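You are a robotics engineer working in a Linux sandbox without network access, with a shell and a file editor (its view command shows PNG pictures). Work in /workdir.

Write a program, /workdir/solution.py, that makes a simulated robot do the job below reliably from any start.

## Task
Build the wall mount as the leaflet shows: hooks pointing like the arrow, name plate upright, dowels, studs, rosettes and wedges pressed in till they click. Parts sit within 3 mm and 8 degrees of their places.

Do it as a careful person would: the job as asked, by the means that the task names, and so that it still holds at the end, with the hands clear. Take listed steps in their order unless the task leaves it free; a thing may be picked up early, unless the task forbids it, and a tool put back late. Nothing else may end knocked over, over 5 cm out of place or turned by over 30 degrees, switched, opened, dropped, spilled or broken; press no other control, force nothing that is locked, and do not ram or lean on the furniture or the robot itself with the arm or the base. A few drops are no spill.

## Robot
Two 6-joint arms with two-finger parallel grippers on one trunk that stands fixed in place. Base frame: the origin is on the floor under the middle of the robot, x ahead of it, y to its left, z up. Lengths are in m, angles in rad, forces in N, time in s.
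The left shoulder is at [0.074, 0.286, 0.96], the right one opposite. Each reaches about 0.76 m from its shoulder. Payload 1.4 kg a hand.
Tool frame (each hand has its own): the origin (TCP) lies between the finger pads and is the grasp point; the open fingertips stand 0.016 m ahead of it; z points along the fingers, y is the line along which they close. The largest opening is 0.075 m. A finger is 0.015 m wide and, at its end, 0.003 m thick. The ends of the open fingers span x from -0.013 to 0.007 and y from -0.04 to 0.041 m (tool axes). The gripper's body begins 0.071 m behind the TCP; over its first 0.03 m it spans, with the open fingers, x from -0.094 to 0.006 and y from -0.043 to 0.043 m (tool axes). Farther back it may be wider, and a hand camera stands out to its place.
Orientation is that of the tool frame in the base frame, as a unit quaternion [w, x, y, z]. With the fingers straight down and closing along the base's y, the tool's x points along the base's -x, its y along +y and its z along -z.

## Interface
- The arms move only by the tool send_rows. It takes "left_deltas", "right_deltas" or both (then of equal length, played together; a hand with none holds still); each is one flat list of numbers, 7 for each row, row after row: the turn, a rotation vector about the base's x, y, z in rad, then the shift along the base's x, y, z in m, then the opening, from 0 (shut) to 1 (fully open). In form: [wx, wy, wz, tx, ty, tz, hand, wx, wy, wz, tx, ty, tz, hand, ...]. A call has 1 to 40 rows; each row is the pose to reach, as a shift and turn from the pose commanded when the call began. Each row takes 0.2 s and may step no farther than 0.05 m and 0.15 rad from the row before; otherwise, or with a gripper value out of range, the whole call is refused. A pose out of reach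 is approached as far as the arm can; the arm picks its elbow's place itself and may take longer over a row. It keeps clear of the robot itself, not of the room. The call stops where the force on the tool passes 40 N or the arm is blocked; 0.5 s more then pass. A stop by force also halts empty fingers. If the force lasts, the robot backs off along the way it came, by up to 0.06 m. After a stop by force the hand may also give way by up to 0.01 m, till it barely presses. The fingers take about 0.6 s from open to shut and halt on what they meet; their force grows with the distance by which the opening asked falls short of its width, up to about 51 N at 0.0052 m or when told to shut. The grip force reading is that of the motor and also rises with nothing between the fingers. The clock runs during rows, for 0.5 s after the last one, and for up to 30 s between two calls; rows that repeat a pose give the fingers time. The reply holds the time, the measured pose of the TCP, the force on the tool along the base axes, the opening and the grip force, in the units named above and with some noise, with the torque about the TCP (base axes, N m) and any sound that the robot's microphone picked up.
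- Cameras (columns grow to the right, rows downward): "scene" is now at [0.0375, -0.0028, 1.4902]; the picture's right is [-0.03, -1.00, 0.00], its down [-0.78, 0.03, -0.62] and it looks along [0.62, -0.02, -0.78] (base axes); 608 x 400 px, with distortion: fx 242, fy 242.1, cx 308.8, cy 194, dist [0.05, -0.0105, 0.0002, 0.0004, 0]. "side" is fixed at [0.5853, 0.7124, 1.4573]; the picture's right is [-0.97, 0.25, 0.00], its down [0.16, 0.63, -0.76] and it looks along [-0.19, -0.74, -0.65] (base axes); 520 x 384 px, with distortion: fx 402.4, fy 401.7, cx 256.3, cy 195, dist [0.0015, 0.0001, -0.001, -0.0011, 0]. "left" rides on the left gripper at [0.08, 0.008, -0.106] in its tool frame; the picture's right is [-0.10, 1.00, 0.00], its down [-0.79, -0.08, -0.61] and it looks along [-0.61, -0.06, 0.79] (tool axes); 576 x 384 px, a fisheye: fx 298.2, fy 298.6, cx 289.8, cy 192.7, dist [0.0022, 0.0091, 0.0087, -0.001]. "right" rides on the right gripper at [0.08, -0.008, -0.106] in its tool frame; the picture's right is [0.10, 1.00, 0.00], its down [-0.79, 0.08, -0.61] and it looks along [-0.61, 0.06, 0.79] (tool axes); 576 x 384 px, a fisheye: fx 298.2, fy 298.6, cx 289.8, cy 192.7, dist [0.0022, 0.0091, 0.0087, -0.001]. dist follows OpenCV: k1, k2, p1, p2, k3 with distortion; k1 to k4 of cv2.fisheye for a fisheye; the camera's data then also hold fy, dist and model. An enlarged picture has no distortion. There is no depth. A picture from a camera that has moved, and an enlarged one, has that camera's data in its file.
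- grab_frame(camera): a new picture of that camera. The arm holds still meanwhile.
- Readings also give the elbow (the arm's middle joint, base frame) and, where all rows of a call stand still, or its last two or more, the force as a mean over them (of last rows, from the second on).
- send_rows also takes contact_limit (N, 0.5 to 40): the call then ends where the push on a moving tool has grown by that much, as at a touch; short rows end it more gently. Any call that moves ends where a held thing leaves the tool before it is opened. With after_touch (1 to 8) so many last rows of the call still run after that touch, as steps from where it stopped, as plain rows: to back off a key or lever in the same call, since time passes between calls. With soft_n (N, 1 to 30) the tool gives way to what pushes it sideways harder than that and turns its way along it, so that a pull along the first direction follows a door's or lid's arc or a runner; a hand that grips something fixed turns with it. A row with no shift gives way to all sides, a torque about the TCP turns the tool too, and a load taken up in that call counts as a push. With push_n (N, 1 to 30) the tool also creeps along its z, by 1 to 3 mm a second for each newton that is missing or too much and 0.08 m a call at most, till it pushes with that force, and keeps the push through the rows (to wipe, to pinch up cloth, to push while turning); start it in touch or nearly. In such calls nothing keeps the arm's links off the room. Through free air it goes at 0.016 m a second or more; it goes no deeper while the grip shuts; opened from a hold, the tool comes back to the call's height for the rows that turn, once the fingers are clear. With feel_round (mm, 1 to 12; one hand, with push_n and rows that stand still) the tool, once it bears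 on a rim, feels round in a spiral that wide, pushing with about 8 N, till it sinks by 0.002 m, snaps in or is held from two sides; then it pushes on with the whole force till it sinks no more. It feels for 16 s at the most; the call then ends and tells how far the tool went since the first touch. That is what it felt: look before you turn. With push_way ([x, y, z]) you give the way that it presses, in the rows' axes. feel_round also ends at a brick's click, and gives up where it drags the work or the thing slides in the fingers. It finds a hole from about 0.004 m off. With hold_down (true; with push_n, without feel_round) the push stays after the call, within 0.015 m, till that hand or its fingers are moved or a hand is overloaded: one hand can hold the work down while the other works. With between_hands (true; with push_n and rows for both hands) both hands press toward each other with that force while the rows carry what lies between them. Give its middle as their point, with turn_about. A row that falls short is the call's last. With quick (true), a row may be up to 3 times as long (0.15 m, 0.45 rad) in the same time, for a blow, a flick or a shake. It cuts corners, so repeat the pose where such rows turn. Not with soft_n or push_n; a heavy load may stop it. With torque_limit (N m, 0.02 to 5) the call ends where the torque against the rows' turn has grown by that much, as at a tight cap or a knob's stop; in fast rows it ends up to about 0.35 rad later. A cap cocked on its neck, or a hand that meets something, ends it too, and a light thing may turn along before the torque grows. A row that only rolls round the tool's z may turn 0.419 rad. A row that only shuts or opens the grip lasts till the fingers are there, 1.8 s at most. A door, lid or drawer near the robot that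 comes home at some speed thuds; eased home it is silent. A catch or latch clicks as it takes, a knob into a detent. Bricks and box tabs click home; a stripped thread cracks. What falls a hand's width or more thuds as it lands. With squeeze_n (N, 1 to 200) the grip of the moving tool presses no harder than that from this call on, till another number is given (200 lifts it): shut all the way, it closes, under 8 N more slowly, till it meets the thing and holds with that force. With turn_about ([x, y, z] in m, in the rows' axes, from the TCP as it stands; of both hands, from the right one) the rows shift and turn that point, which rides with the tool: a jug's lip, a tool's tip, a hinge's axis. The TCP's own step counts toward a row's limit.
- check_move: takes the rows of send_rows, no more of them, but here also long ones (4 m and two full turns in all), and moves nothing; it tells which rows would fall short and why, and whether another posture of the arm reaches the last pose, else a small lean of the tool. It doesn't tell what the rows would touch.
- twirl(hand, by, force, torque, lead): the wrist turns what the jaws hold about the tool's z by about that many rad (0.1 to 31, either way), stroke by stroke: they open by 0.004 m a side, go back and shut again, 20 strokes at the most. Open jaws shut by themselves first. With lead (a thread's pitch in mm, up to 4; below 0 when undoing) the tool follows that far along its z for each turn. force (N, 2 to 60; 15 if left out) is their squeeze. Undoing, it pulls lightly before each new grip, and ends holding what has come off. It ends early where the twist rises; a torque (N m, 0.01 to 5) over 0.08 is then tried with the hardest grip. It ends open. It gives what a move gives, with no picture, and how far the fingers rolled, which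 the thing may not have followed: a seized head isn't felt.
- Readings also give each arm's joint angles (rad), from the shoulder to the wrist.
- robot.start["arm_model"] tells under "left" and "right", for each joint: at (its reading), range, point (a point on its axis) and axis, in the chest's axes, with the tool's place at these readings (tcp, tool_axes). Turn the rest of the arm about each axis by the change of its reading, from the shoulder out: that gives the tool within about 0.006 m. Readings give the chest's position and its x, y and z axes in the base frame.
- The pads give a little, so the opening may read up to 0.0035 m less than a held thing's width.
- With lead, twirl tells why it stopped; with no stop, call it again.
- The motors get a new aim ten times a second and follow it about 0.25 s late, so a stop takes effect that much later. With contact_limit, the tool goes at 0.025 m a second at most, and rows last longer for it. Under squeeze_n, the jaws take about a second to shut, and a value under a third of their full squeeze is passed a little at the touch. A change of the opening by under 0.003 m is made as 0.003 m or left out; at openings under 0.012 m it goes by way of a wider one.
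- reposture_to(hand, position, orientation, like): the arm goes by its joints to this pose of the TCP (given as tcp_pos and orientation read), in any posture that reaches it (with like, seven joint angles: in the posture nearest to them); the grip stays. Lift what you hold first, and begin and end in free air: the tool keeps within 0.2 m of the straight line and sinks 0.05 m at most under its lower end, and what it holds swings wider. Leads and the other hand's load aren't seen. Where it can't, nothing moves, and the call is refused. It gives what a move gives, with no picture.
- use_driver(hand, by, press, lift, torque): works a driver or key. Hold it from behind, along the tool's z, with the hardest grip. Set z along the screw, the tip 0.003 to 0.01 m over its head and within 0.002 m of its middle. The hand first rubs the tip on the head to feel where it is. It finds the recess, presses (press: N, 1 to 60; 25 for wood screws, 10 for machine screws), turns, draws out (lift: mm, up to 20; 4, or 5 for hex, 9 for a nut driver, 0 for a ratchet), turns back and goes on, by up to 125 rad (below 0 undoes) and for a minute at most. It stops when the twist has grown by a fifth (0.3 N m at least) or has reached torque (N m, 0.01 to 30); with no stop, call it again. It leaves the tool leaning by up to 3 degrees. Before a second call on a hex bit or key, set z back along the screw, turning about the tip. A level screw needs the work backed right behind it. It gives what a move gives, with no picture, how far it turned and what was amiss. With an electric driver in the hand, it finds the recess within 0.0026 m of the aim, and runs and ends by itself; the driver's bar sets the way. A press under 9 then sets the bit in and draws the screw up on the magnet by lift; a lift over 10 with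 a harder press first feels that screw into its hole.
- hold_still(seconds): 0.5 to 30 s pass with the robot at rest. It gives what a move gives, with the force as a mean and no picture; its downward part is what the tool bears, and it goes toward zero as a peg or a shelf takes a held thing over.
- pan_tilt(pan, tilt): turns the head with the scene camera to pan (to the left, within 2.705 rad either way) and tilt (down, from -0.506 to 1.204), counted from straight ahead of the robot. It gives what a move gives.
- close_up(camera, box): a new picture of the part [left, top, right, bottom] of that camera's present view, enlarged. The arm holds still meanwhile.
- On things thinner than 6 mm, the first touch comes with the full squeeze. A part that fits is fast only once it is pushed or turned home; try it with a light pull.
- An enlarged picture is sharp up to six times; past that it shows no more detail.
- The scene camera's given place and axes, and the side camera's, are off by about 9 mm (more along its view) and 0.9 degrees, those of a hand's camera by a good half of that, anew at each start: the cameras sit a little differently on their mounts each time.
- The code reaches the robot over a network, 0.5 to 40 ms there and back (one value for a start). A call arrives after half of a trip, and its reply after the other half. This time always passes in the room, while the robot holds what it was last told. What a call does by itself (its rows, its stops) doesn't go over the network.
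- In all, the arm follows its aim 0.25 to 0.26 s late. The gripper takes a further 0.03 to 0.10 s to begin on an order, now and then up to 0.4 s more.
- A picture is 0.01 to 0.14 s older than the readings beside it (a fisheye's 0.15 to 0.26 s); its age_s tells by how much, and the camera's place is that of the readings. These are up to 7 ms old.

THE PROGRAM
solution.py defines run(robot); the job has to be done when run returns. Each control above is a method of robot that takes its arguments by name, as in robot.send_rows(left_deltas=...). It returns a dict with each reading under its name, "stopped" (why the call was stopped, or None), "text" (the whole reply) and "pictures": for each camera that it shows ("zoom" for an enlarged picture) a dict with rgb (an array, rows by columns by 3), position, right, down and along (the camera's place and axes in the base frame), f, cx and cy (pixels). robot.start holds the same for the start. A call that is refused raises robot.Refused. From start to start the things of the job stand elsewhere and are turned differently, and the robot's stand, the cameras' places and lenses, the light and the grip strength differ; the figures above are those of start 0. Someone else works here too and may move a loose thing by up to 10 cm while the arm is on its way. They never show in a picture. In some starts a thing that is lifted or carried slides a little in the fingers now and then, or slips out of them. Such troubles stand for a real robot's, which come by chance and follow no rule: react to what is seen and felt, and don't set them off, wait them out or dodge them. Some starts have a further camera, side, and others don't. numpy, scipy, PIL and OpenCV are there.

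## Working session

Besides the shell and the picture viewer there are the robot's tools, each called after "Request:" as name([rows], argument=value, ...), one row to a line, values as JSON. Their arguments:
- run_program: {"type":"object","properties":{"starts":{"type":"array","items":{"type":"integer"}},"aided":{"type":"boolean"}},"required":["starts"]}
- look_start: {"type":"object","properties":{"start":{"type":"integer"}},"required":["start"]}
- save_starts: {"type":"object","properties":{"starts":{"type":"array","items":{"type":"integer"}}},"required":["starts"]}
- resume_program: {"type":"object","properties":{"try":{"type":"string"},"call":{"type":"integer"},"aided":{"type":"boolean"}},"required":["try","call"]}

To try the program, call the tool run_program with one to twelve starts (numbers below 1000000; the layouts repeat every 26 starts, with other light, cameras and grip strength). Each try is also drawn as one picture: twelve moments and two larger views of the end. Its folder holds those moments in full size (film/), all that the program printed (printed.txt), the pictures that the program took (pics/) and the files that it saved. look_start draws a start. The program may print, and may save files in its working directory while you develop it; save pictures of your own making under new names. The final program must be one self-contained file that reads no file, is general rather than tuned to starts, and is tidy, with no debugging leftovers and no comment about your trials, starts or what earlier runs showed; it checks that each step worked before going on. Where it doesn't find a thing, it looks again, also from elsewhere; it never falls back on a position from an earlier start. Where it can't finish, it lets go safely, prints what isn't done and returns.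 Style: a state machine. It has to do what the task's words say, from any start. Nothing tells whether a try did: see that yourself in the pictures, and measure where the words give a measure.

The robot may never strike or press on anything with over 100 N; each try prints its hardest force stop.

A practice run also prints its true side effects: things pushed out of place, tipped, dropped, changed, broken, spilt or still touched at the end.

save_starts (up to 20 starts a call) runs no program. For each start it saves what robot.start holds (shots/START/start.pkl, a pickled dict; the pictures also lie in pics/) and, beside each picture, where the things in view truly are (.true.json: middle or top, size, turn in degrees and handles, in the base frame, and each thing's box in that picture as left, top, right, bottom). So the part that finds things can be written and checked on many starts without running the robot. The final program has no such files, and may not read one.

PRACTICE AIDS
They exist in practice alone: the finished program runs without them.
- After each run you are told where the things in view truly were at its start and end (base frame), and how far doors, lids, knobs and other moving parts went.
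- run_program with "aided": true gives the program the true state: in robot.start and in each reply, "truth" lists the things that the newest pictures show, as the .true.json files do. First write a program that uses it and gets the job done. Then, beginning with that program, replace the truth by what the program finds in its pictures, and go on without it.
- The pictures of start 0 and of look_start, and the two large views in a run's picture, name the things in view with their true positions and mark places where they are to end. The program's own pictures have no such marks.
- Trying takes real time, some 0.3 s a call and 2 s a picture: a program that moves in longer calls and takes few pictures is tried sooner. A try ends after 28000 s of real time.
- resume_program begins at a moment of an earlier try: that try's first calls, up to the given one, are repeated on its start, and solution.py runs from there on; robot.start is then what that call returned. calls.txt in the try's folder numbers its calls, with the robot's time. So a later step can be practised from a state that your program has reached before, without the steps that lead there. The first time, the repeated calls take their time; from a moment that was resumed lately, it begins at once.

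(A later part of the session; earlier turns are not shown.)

```bash
cd /workdir; grep -E "^N" runs/011_start19/log.txt | cut -c1-170; echo;  grep -E "^N" runs/011_start11/log.txt | cut -c1-170; ls -la --time-style=full-iso runs/011_start*/{log.txt,solution.py,film.png}
```

```text
N start true-goal [-0.7 -1.1 1.5 | 0.1 -0.3 0.6] read-cmd [-0.6 -0.4 1.6 | 0.1 -0.2 0.4] dq [ -0.9 -10.2  13.7  -8.6  -4.   -7.9]
N fast true-goal [-2.7 -0.7 0.2 | -0.3 0.2 0.4] read-cmd [-2.0 -0.9 0.8 | -0.1 0.3 0.3] dq [-0.2 -7.1  8.2  3.  -2.4 -5.1]
N fast true-goal [-2.7 -0.5 1.1 | -0.3 0.2 0.3] read-cmd [-1.9 -0.6 1.4 | -0.2 0.3 0.2] dq [ 0.7 -5.7  3.2  7.7  0.3 -2.7]
N fast true-goal [-2.2 -0.7 -0.2 | -0.3 0.2 0.3] read-cmd [-1.6 -0.6 0.6 | -0.1 0.1 0.3] dq [ 0.2 -6.4  8.4  0.3 -1.5 -5.2]
N fast true-goal [-1.2 -0.1 1.7 | -0.3 0.1 0.3] read-cmd [-0.4 -0.0 1.8 | -0.2 0.0 0.2] dq [ 1.  -1.7 -4.6  7.9  1.8 -3.2]
N fast true-goal [-2.6 0.4 -0.1 | -0.3 0.3 0.3] read-cmd [-1.8 0.2 0.7 | -0.3 0.3 0.3] dq [ 2.  -2.8  0.6  7.5  0.4 -3.5]
N slow true-goal [-1.3 0.6 1.2 | -0.2 0.1 0.2] read-cmd [-0.6 0.6 1.6 | -0.2 0.0 0.1] dq [ 2.4 -0.8 -5.5  8.3  3.1 -0. ]
N slow true-goal [-0.6 0.3 1.5 | -0.3 0.1 0.2] read-cmd [-0.0 0.5 1.9 | -0.2 0.0 0.1] dq [  1.6   1.3 -10.7  11.2   2.7  -0.8]
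N slow true-goal [-0.5 0.4 1.3 | -0.2 0.0 0.2] read-cmd [0.1 0.3 1.5 | -0.1 0.0 0.1] dq [ 0.7  0.8 -7.9  8.   0.5 -1.2]
N slow true-goal [-0.1 -0.3 1.4 | -0.3 0.0 0.2] read-cmd [0.6 -0.4 1.7 | -0.2 0.0 0.1] dq [ -0.5   2.1 -11.2  10.7   1.6  -2.6]
N slow true-goal [-1.0 0.9 0.9 | -0.3 0.1 0.2] read-cmd [-0.2 0.9 1.0 | -0.2 0.1 0.2] dq [  2.2   4.  -12.6  12.3   1.7  -1.8]
N slowv true-goal [-0.8 -0.6 1.7 | -0.3 0.0 0.2] read-cmd [-0.5 -0.3 1.6 | -0.2 0.0 0.2] dq [ 0.7 -2.5 -2.4  6.4  1.7 -3.5]
N slowv true-goal [-0.4 -0.6 2.5 | -0.2 -0.1 0.3] read-cmd [-0.1 -0.4 2.5 | -0.2 -0.1 0.2] dq [ 0.4 -4.3 -1.7  5.1  2.4 -4.3]
N slowv true-goal [0.2 -1.6 3.0 | -0.3 -0.0 0.3] read-cmd [-0.4 0.4 3.0 | -0.2 -0.0 0.4] dq [ 1.3 -3.4 -6.   9.3 -0.6 -6.7]
N slowv true-goal [-0.4 0.2 2.1 | -0.3 -0.0 0.2] read-cmd [0.1 0.1 2.2 | -0.2 0.0 0.2] dq [  0.8   0.4 -10.2  11.3   1.7  -3.4]
N slowv true-goal [-0.9 -0.8 1.9 | -0.3 -0.0 0.2] read-cmd [-0.5 -0.8 2.0 | -0.2 0.0 0.2] dq [-0.3 -4.1 -0.8  6.4  1.2 -4.4]
N dither true-goal [-0.5 -1.1 0.7 | -0.2 -0.0 0.3] read-cmd [-0.0 -0.9 1.0 | -0.2 -0.1 0.2] dq [-0.4 -3.4  2.7 -0.3  2.  -5. ]
N dither true-goal [-0.1 -1.0 1.1 | -0.3 0.0 0.3] read-cmd [0.1 -0.1 1.2 | -0.3 0.0 0.3] dq [ 0.4  1.  -7.1  7.5  1.  -5.7]
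N dither true-goal [-0.1 -1.8 0.2 | -0.3 0.1 0.2] read-cmd [-0.4 -0.2 0.8 | -0.1 0.1 0.3] dq [-0.1 -0.2 -3.9  6.3 -1.6 -5.4]
N dither true-goal [0.5 -0.4 1.0 | -0.2 -0.1 0.3] read-cmd [0.6 0.5 1.2 | -0.1 -0.1 0.3] dq [ 0.8  1.1 -6.4  3.6  0.2 -5.5]
N dither true-goal [-0.0 -1.1 0.7 | -0.3 -0.0 0.3] read-cmd [-0.0 0.1 1.1 | -0.1 0.0 0.3] dq [ 0.2  0.  -4.9  5.4 -0.9 -5.4]
N wait true-goal [0.0 -1.6 0.9 | -0.3 0.1 0.3] read-cmd [0.2 -0.5 1.4 | -0.1 0.0 0.3] dq [-0.8 -0.5 -5.   5.9 -1.4 -6.4]
N wait true-goal [0.3 -1.5 2.1 | -0.2 -0.2 0.3] read-cmd [0.3 0.1 2.2 | -0.1 -0.1 0.3] dq [ 0.3 -2.  -4.6  4.8  0.  -5.9]
N wait true-goal [-0.5 -3.0 -0.8 | -0.3 0.3 0.3] read-cmd [-1.2 -0.6 -0.2 | -0.3 0.2 0.4] dq [ 0.2 -1.   0.9  4.8 -0.9 -7.1]
N wait true-goal [-0.7 -0.8 0.2 | -0.3 0.1 0.3] read-cmd [-0.6 -0.2 0.7 | -0.2 0.0 0.3] dq [ 0.8 -2.1  0.6  2.9  1.2 -5.3]
N wait true-goal [0.4 -0.7 1.8 | -0.1 -0.2 0.3] read-cmd [0.3 0.4 2.0 | -0.1 -0.2 0.3] dq [ 1.1 -3.1 -1.1  0.8  1.1 -5.6]
N step true-goal [0.5 -1.2 1.2 | -0.2 -0.0 0.3] read-cmd [0.6 -0.1 1.5 | -0.3 0.0 0.3] dq [  0.2   3.5 -12.9  10.7   0.9  -5.9]
N step true-goal [0.6 -1.2 2.1 | -0.2 -0.1 0.3] read-cmd [0.5 -0.1 2.2 | -0.3 0.0 0.3] dq [  0.2   2.4 -13.7  12.6   1.   -5.9]
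N step true-goal [0.3 -1.3 2.4 | -0.2 0.0 0.3] read-cmd [0.4 -0.4 2.6 | -0.3 0.0 0.3] dq [ -0.2   0.9 -12.4  12.8   0.7  -6.3]
N step true-goal [-0.3 -1.6 1.5 | -0.3 0.1 0.3] read-cmd [-0.4 -0.2 1.9 | -0.2 0.1 0.4] dq [-0.1 -1.  -6.8  9.9 -2.2 -7.3]
N step true-goal [-0.7 -1.8 1.4 | -0.3 0.1 0.3] read-cmd [-0.6 -0.6 1.7 | -0.1 0.1 0.3] dq [-0.6 -2.6 -2.9  7.8 -1.9 -5.8]
N step true-goal [0.1 -1.4 3.0 | -0.2 -0.0 0.3] read-cmd [-0.0 0.0 3.0 | -0.1 0.0 0.3] dq [ 0.3 -2.2 -8.1 10.4 -0.7 -5.6]
N step true-goal [0.5 -1.2 3.2 | -0.2 -0.0 0.3] read-cmd [0.6 0.0 3.1 | -0.1 0.0 0.3] dq [ -0.2   0.4 -13.4  12.9  -0.9  -6. ]
N step true-goal [-0.0 -1.4 2.6 | -0.3 0.0 0.3] read-cmd [0.1 -0.5 2.5 | -0.1 0.0 0.3] dq [-0.7 -2.5 -5.5  7.9 -1.1 -6.4]
N hold true-goal [0.1 -1.4 2.6 | -0.2 0.0 0.3] read-cmd [0.1 -0.5 2.5 | -0.1 0.0 0.3] dq [-0.7 -2.5 -5.5  7.9 -1.1 -6.4]
N hold true-goal [0.1 -1.4 2.5 | -0.2 0.0 0.3] read-cmd [0.2 -0.4 2.5 | -0.1 0.0 0.3] dq [-0.6 -1.9 -6.8  8.5 -1.1 -6.3]
N above true-goal [-1.2 -1.6 9.8 | -0.4 0.0 0.2] read-cmd [-0.3 -1.1 0.3 | -0.2 -0.1 0.0] dq [-0.5 -2.6  3.6 -0.7  3.  -2.7]
N press0 true-goal [0.2 -1.6 3.3 | -0.3 -0.3 0.2] read-cmd [0.9 -1.3 3.3 | -0.1 -0.3 0.2] dq [-1.9 -8.1  2.3  0.6  1.5 -6.4]
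N  F 
N  F [0.5, -0.9, 0.0]
N held true-goal [0.1 -1.7 3.1 | -0.3 -0.3 0.2] read-cmd [0.8 -1.4 3.2 | -0.1 -0.3 0.2] dq [-2.  -8.3  3.2 -0.1  1.4 -6.5]
N press4 true-goal [0.8 -1.6 1.2 | -0.2 -0.4 0.2] read-cmd [1.3 -1.1 4.8 | -0.2 -0.4 0.1] dq [ -1.1 -10.1  -0.2   4.    4.4  -6.5]
N  F 
N  F [-2.3, -0.2, 4.4]
N held true-goal [0.8 -1.6 1.2 | -0.2 -0.4 0.2] read-cmd [1.3 -1.1 4.8 | -0.2 -0.4 0.1] dq [ -1.1 -10.1  -0.2   4.    4.4  -6.5]
N press8 true-goal [2.1 -1.1 1.2 | -0.1 -0.8 0.2] read-cmd [2.3 -0.1 7.9 | -0.1 -0.7 0.2] dq [ -0.1 -14.8  -3.3   7.    4.6  -6. ]
N  F 
N  F [-2.8, -1.6, 10.3]
N held true-goal [2.2 -1.1 1.2 | -0.1 -0.8 0.2] read-cmd [2.3 -0.1 7.9 | -0.1 -0.8 0.2] dq [  0.2 -15.9  -0.5   3.5   5.4  -6.2]
N press12 true-goal [3.7 -0.5 1.1 | -0.0 -1.3 0.2] read-cmd [3.6 0.6 10.9 | -0.0 -1.0 0.2] dq [  0.3 -19.8  -4.9   6.9   5.2  -6.5]
N  F 
N  F [-4.1, -2.0, 13.5]
N held true-goal [3.7 -0.5 1.1 | -0.0 -1.3 0.2] read-cmd [3.7 0.5 10.8 | -0.0 -1.0 0.2] dq [  0.1 -19.5  -5.1   6.7   5.   -6.8]

N start true-goal [1.1 -0.2 1.2 | 0.1 -0.4 0.4] read-cmd [1.4 -0.0 1.3 | 0.2 -0.3 0.3] dq [-1.9 -2.2  0.5 -5.3 -4.6 -5.3]
N fast true-goal [-0.0 -0.1 1.3 | -0.2 -0.1 0.1] read-cmd [0.0 -0.2 1.5 | -0.1 0.0 0.1] dq [ 0.  -0.6 -5.5  7.1  0.7 -2.4]
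N fast true-goal [0.2 -0.1 1.2 | -0.2 -0.1 0.0] read-cmd [0.3 -0.2 1.4 | -0.1 -0.1 -0.0] dq [ 0.1 -0.8 -4.   4.2  1.7 -0.7]
N fast true-goal [-0.1 0.0 -0.2 | -0.2 0.0 0.0] read-cmd [0.1 -0.1 0.5 | -0.1 0.0 -0.0] dq [ 0.2  1.1 -4.5  4.6  1.2 -0.3]
N fast true-goal [0.0 0.1 0.6 | -0.2 -0.1 0.0] read-cmd [0.2 0.2 0.8 | -0.2 0.0 -0.0] dq [ 1.3  2.5 -8.3  7.9  3.6  0.3]
N fast true-goal [-0.2 1.1 -0.1 | -0.2 -0.2 0.1] read-cmd [0.0 1.0 0.2 | -0.1 -0.2 0.1] dq [ 2.8 -1.2  2.3 -3.9  3.3 -0.6]
N slow true-goal [0.1 0.7 0.5 | -0.1 -0.3 0.0] read-cmd [0.3 0.7 0.5 | -0.1 -0.2 -0.0] dq [ 2.  -0.7  0.2 -2.2  3.4  0.6]
N slow true-goal [-0.4 0.4 0.6 | -0.1 -0.3 0.0] read-cmd [0.0 0.4 0.9 | -0.1 -0.2 -0.0] dq [ 1.7 -2.9  2.6 -2.4  3.2  0.3]
N slow true-goal [0.6 0.3 1.5 | -0.1 -0.4 0.0] read-cmd [0.7 0.2 1.5 | 0.0 -0.3 0.0] dq [ 0.4 -3.4  1.9 -3.9  1.4 -0.7]
N slow true-goal [-0.8 -0.3 -0.8 | -0.3 -0.1 -0.0] read-cmd [-0.6 -0.4 -0.1 | -0.2 -0.1 -0.0] dq [ 0.9 -2.7  5.5 -2.6  4.  -0.4]
N slow true-goal [0.2 -0.1 1.7 | -0.2 -0.4 0.0] read-cmd [0.2 0.3 1.7 | -0.1 -0.3 -0.0] dq [ 1.6 -4.9  3.6 -3.3  3.8 -0.1]
N slowv true-goal [0.8 -0.4 1.8 | -0.2 -0.4 0.0] read-cmd [0.8 0.1 1.7 | -0.1 -0.3 -0.0] dq [ 0.8 -2.6 -0.5 -1.6  3.4 -0.8]
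N slowv true-goal [0.3 -0.8 1.9 | -0.2 -0.4 -0.0] read-cmd [0.3 -0.2 1.8 | -0.1 -0.3 -0.0] dq [ 0.6 -5.4  4.1 -3.5  3.3 -1. ]
N slowv true-goal [0.9 -1.7 1.3 | -0.2 -0.3 0.0] read-cmd [0.9 -0.5 1.5 | -0.0 -0.2 0.1] dq [-1.3 -2.  -1.4 -0.6 -0.5 -3.8]
N slowv true-goal [-0.0 -0.8 1.7 | -0.2 -0.3 0.1] read-cmd [-0.1 -0.3 1.8 | -0.0 -0.2 0.1] dq [-0.2 -6.3  5.2 -2.7 -0.  -2.9]
N slowv true-goal [1.0 -0.9 1.9 | -0.2 -0.4 0.1] read-cmd [0.8 0.4 1.9 | -0.0 -0.3 0.1] dq [ 0.7 -3.1 -0.4 -2.   1.  -2.4]
N dither true-goal [1.0 -1.4 0.1 | -0.2 -0.3 0.0] read-cmd [0.5 0.3 0.7 | -0.0 -0.3 0.2] dq [ 0.7 -3.3  4.9 -7.2  0.5 -4.3]
N dither true-goal [0.9 -1.4 0.7 | -0.2 -0.3 0.1] read-cmd [0.8 -0.3 1.1 | -0.0 -0.3 0.2] dq [-0.6 -3.3  3.4 -5.9 -0.1 -5.5]
N dither true-goal [0.7 -1.5 -0.0 | -0.1 -0.2 0.1] read-cmd [0.3 0.0 0.7 | -0.0 -0.2 0.2] dq [ 0.1 -2.9  3.5 -4.6 -0.4 -4.6]
N dither true-goal [0.6 -0.8 0.4 | -0.2 -0.3 0.1] read-cmd [0.8 0.0 0.6 | -0.0 -0.2 0.2] dq [-0.3 -0.6 -0.3 -3.  -0.5 -4.9]
N dither true-goal [1.6 -0.9 1.4 | -0.1 -0.4 0.1] read-cmd [1.5 0.4 1.5 | -0.0 -0.4 0.2] dq [ 0.4 -1.4 -1.1 -5.   1.  -4.9]
N wait true-goal [0.9 -1.6 0.4 | -0.2 -0.2 0.1] read-cmd [0.6 -0.1 0.8 | -0.0 -0.2 0.1] dq [-0.3 -1.8  1.1 -3.1 -0.1 -3. ]
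N wait true-goal [1.4 -1.5 1.6 | -0.1 -0.5 0.1] read-cmd [0.8 0.4 1.7 | -0.0 -0.4 0.2] dq [ 0.9 -4.6  4.  -6.8  1.2 -4.5]
N wait true-goal [0.9 -2.7 -1.0 | -0.2 -0.1 0.1] read-cmd [0.2 -0.3 -0.2 | -0.0 -0.1 0.2] dq [-0.7 -0.5  2.2 -3.3 -1.5 -4.9]
N wait true-goal [0.5 -0.6 -0.7 | -0.2 -0.2 0.1] read-cmd [0.3 0.9 -0.4 | -0.1 -0.2 0.2] dq [ 2.4  0.6  1.5 -5.1  2.6 -2.9]
N wait true-goal [0.9 -0.9 -0.2 | -0.1 -0.3 0.1] read-cmd [0.7 0.0 0.5 | -0.1 -0.3 0.1] dq [ 0.7 -1.9  3.1 -6.1  2.8 -2.8]
N step true-goal [1.4 -1.2 1.4 | -0.1 -0.5 0.1] read-cmd [1.0 0.5 1.4 | 0.1 -0.4 0.3] dq [ 0.3 -4.   4.3 -8.3 -0.9 -4.6]
N step true-goal [0.2 -1.7 0.5 | -0.2 -0.2 0.1] read-cmd [0.1 -0.8 0.7 | -0.0 -0.2 0.2] dq [-1.3 -5.1  7.7 -6.6 -1.  -5.8]
N step true-goal [0.2 -1.7 0.3 | -0.2 -0.2 0.1] read-cmd [-0.1 -0.2 0.6 | -0.0 -0.1 0.2] dq [-0.3 -2.5  2.6 -1.6 -1.3 -4.6]
N step true-goal [0.6 -1.5 1.6 | -0.2 -0.3 0.1] read-cmd [0.4 -0.3 1.8 | -0.0 -0.2 0.2] dq [-0.6 -4.1  1.3 -1.2 -0.7 -5.2]
N step true-goal [0.6 -1.5 1.4 | -0.2 -0.2 0.1] read-cmd [0.3 0.3 1.6 | -0.1 -0.1 0.4] dq [ 0.3 -1.  -4.2  3.7 -1.4 -5.9]
N step true-goal [0.4 -1.5 1.3 | -0.2 -0.2 0.1] read-cmd [-0.2 -0.1 1.5 | -0.1 -0.1 0.4] dq [-0.1 -3.8  1.3  0.9 -1.6 -6.3]
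N step true-goal [0.3 -1.5 1.1 | -0.2 -0.2 0.1] read-cmd [0.1 -0.2 1.4 | -0.1 -0.2 0.1] dq [ 0.5 -4.1  2.8 -1.7  2.2 -2.7]
N step true-goal [0.7 -1.4 1.5 | -0.2 -0.2 0.1] read-cmd [0.6 -0.3 1.6 | -0.1 -0.2 0.1] dq [-0.1 -2.3 -1.3  0.5  1.9 -3.2]
N hold true-goal [0.7 -1.4 1.5 | -0.2 -0.2 0.1] read-cmd [0.7 -0.3 1.6 | -0.1 -0.2 0.1] dq [-0.1 -1.9 -2.1  0.8  1.9 -3.2]
N hold true-goal [0.8 -1.4 1.4 | -0.2 -0.2 0.1] read-cmd [0.7 -0.3 1.6 | -0.1 -0.2 0.1] dq [-0.1 -1.9 -2.1  0.8  1.9 -3.2]
N above true-goal [-0.8 -0.7 9.0 | -0.4 -0.0 -0.0] read-cmd [-0.1 -0.3 -0.0 | -0.3 -0.2 -0.1] dq [ 1.7 -1.2  3.2 -3.5  6.3 -0.1]
N press0 true-goal [-0.3 -1.0 2.1 | -0.3 -0.3 0.0] read-cmd [0.1 -0.1 2.3 | -0.1 -0.3 0.1] dq [ 0.7 -7.6  5.4 -3.2  2.3 -2.5]
N  F 
N  F [0.2, -0.6, -0.5]
N held true-goal [-0.4 -1.0 1.9 | -0.3 -0.3 0.0] read-cmd [0.0 -0.1 2.2 | -0.2 -0.3 -0.0] dq [ 1.5 -7.3  5.  -2.4  5.1 -0.3]
N press4 true-goal [0.8 -0.7 1.2 | -0.2 -0.5 0.1] read-cmd [1.3 -0.1 4.8 | -0.1 -0.4 0.1] dq [  0.1 -10.1  -0.4   3.1   2.6  -3.2]
N  F 
N  F [-2.5, -1.9, 5.9]
N held true-goal [0.8 -0.7 1.2 | -0.3 -0.5 0.1] read-cmd [1.3 0.0 4.8 | -0.1 -0.4 0.1] dq [  0.4 -10.   -0.7   3.2   2.7  -3.1]
N press8 true-goal [2.3 -0.2 1.2 | -0.1 -1.0 0.1] read-cmd [2.6 0.0 7.9 | -0.1 -0.8 0.1] dq [  0.2 -15.9  -1.8   4.    4.4  -4.2]
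N  F 
N  F [-3.6, -1.3, 10.7]
N held true-goal [2.3 -0.2 1.2 | -0.2 -1.0 0.1] read-cmd [2.6 0.0 7.9 | -0.1 -0.8 0.1] dq [  0.2 -15.9  -1.8   4.    4.4  -4.2]
N press12 true-goal [4.3 0.3 1.2 | -0.1 -1.5 0.1] read-cmd [4.4 0.8 11.1 | 0.0 -1.3 0.1] dq [  0.9 -21.3  -3.    2.1   5.2  -4.3]
N  F 
N  F [-6.5, -1.5, 15.1]
N held true-goal [4.3 0.3 1.1 | -0.1 -1.5 0.1] read-cmd [4.5 0.8 11.1 | -0.1 -1.3 0.1] dq [  1.5 -20.5  -4.5   3.5   7.4  -4.2]
-rw-r--r-- 1 agent agent 1305886 1970-01-01 00:00:00.000000000 +0000 runs/011_start11/film.png
-rw-r--r-- 1 agent agent   16073 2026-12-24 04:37:29.436842819 +0000 runs/011_start11/log.txt
-rw-r--r-- 1 agent agent  125192 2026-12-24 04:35:13.463963294 +0000 runs/011_start11/solution.py
-rw-r--r-- 1 agent agent 1316785 1970-01-01 00:00:00.000000000 +0000 runs/011_start19/film.png
-rw-r--r-- 1 agent agent   16116 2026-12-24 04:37:28.948842841 +0000 runs/011_start19/log.txt
-rw-r--r-- 1 agent agent  125192 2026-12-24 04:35:15.012879185 +0000 runs/011_start19/solution.py
```

```bash
cd /workdir
cat > crop.py <<'F'
# crop.py RUN tag [from to] : montage of dbg overlays, cropped around the overlay points
import sys,glob,cv2,numpy as np
run,tag=sys.argv[1:3];a,b=(int(v) for v in sys.argv[3:5]) if len(sys.argv)>3 else (0,99999)
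step=int(sys.argv[5]) if len(sys.argv)>5 else 1;S=int(sys.argv[6]) if len(sys.argv)>6 else 300
fs=[f for f in sorted(glob.glob(f'/workdir/runs/{run}/dbg/*{tag}*.jpg')) if a<=int(f.split('/')[-1][:4])<=b][::step][:24];ims=[]
for f in fs:
    im=cv2.imread(f);i=im.astype(int);m=(i[...,1]-np.maximum(i[...,0],i[...,2]))>70;y,x=np.nonzero(m)
    if len(x)>3:
        c=np.array([x.min()+x.max(),y.min()+y.max()])/2;h=max(np.ptp(x),np.ptp(y))*.7+10
    else: c=np.array(im.shape[1::-1])/2;h=c.max()
    k=S/2/h;im=cv2.warpAffine(im,np.array([[k,0,S/2-k*c[0]],[0,k,S/2-k*c[1]]]),(S,S),flags=cv2.INTER_AREA if k<1 else cv2.INTER_CUBIC)
    cv2.putText(im,f.split('/')[-1][:-4],(3,12),0,.45,(0,0,255),1);ims.append(im)
n=min(len(ims),1200//S);ims+=[ims[0]*0]*(-len(ims)%n)
cv2.imwrite('/workdir/v/a.png',np.vstack([np.hstack(ims[k:k+n]) for k in range(0,len(ims),n)]))
F
python3 crop.py 010_start19 refit
```

```text
(no output)
```

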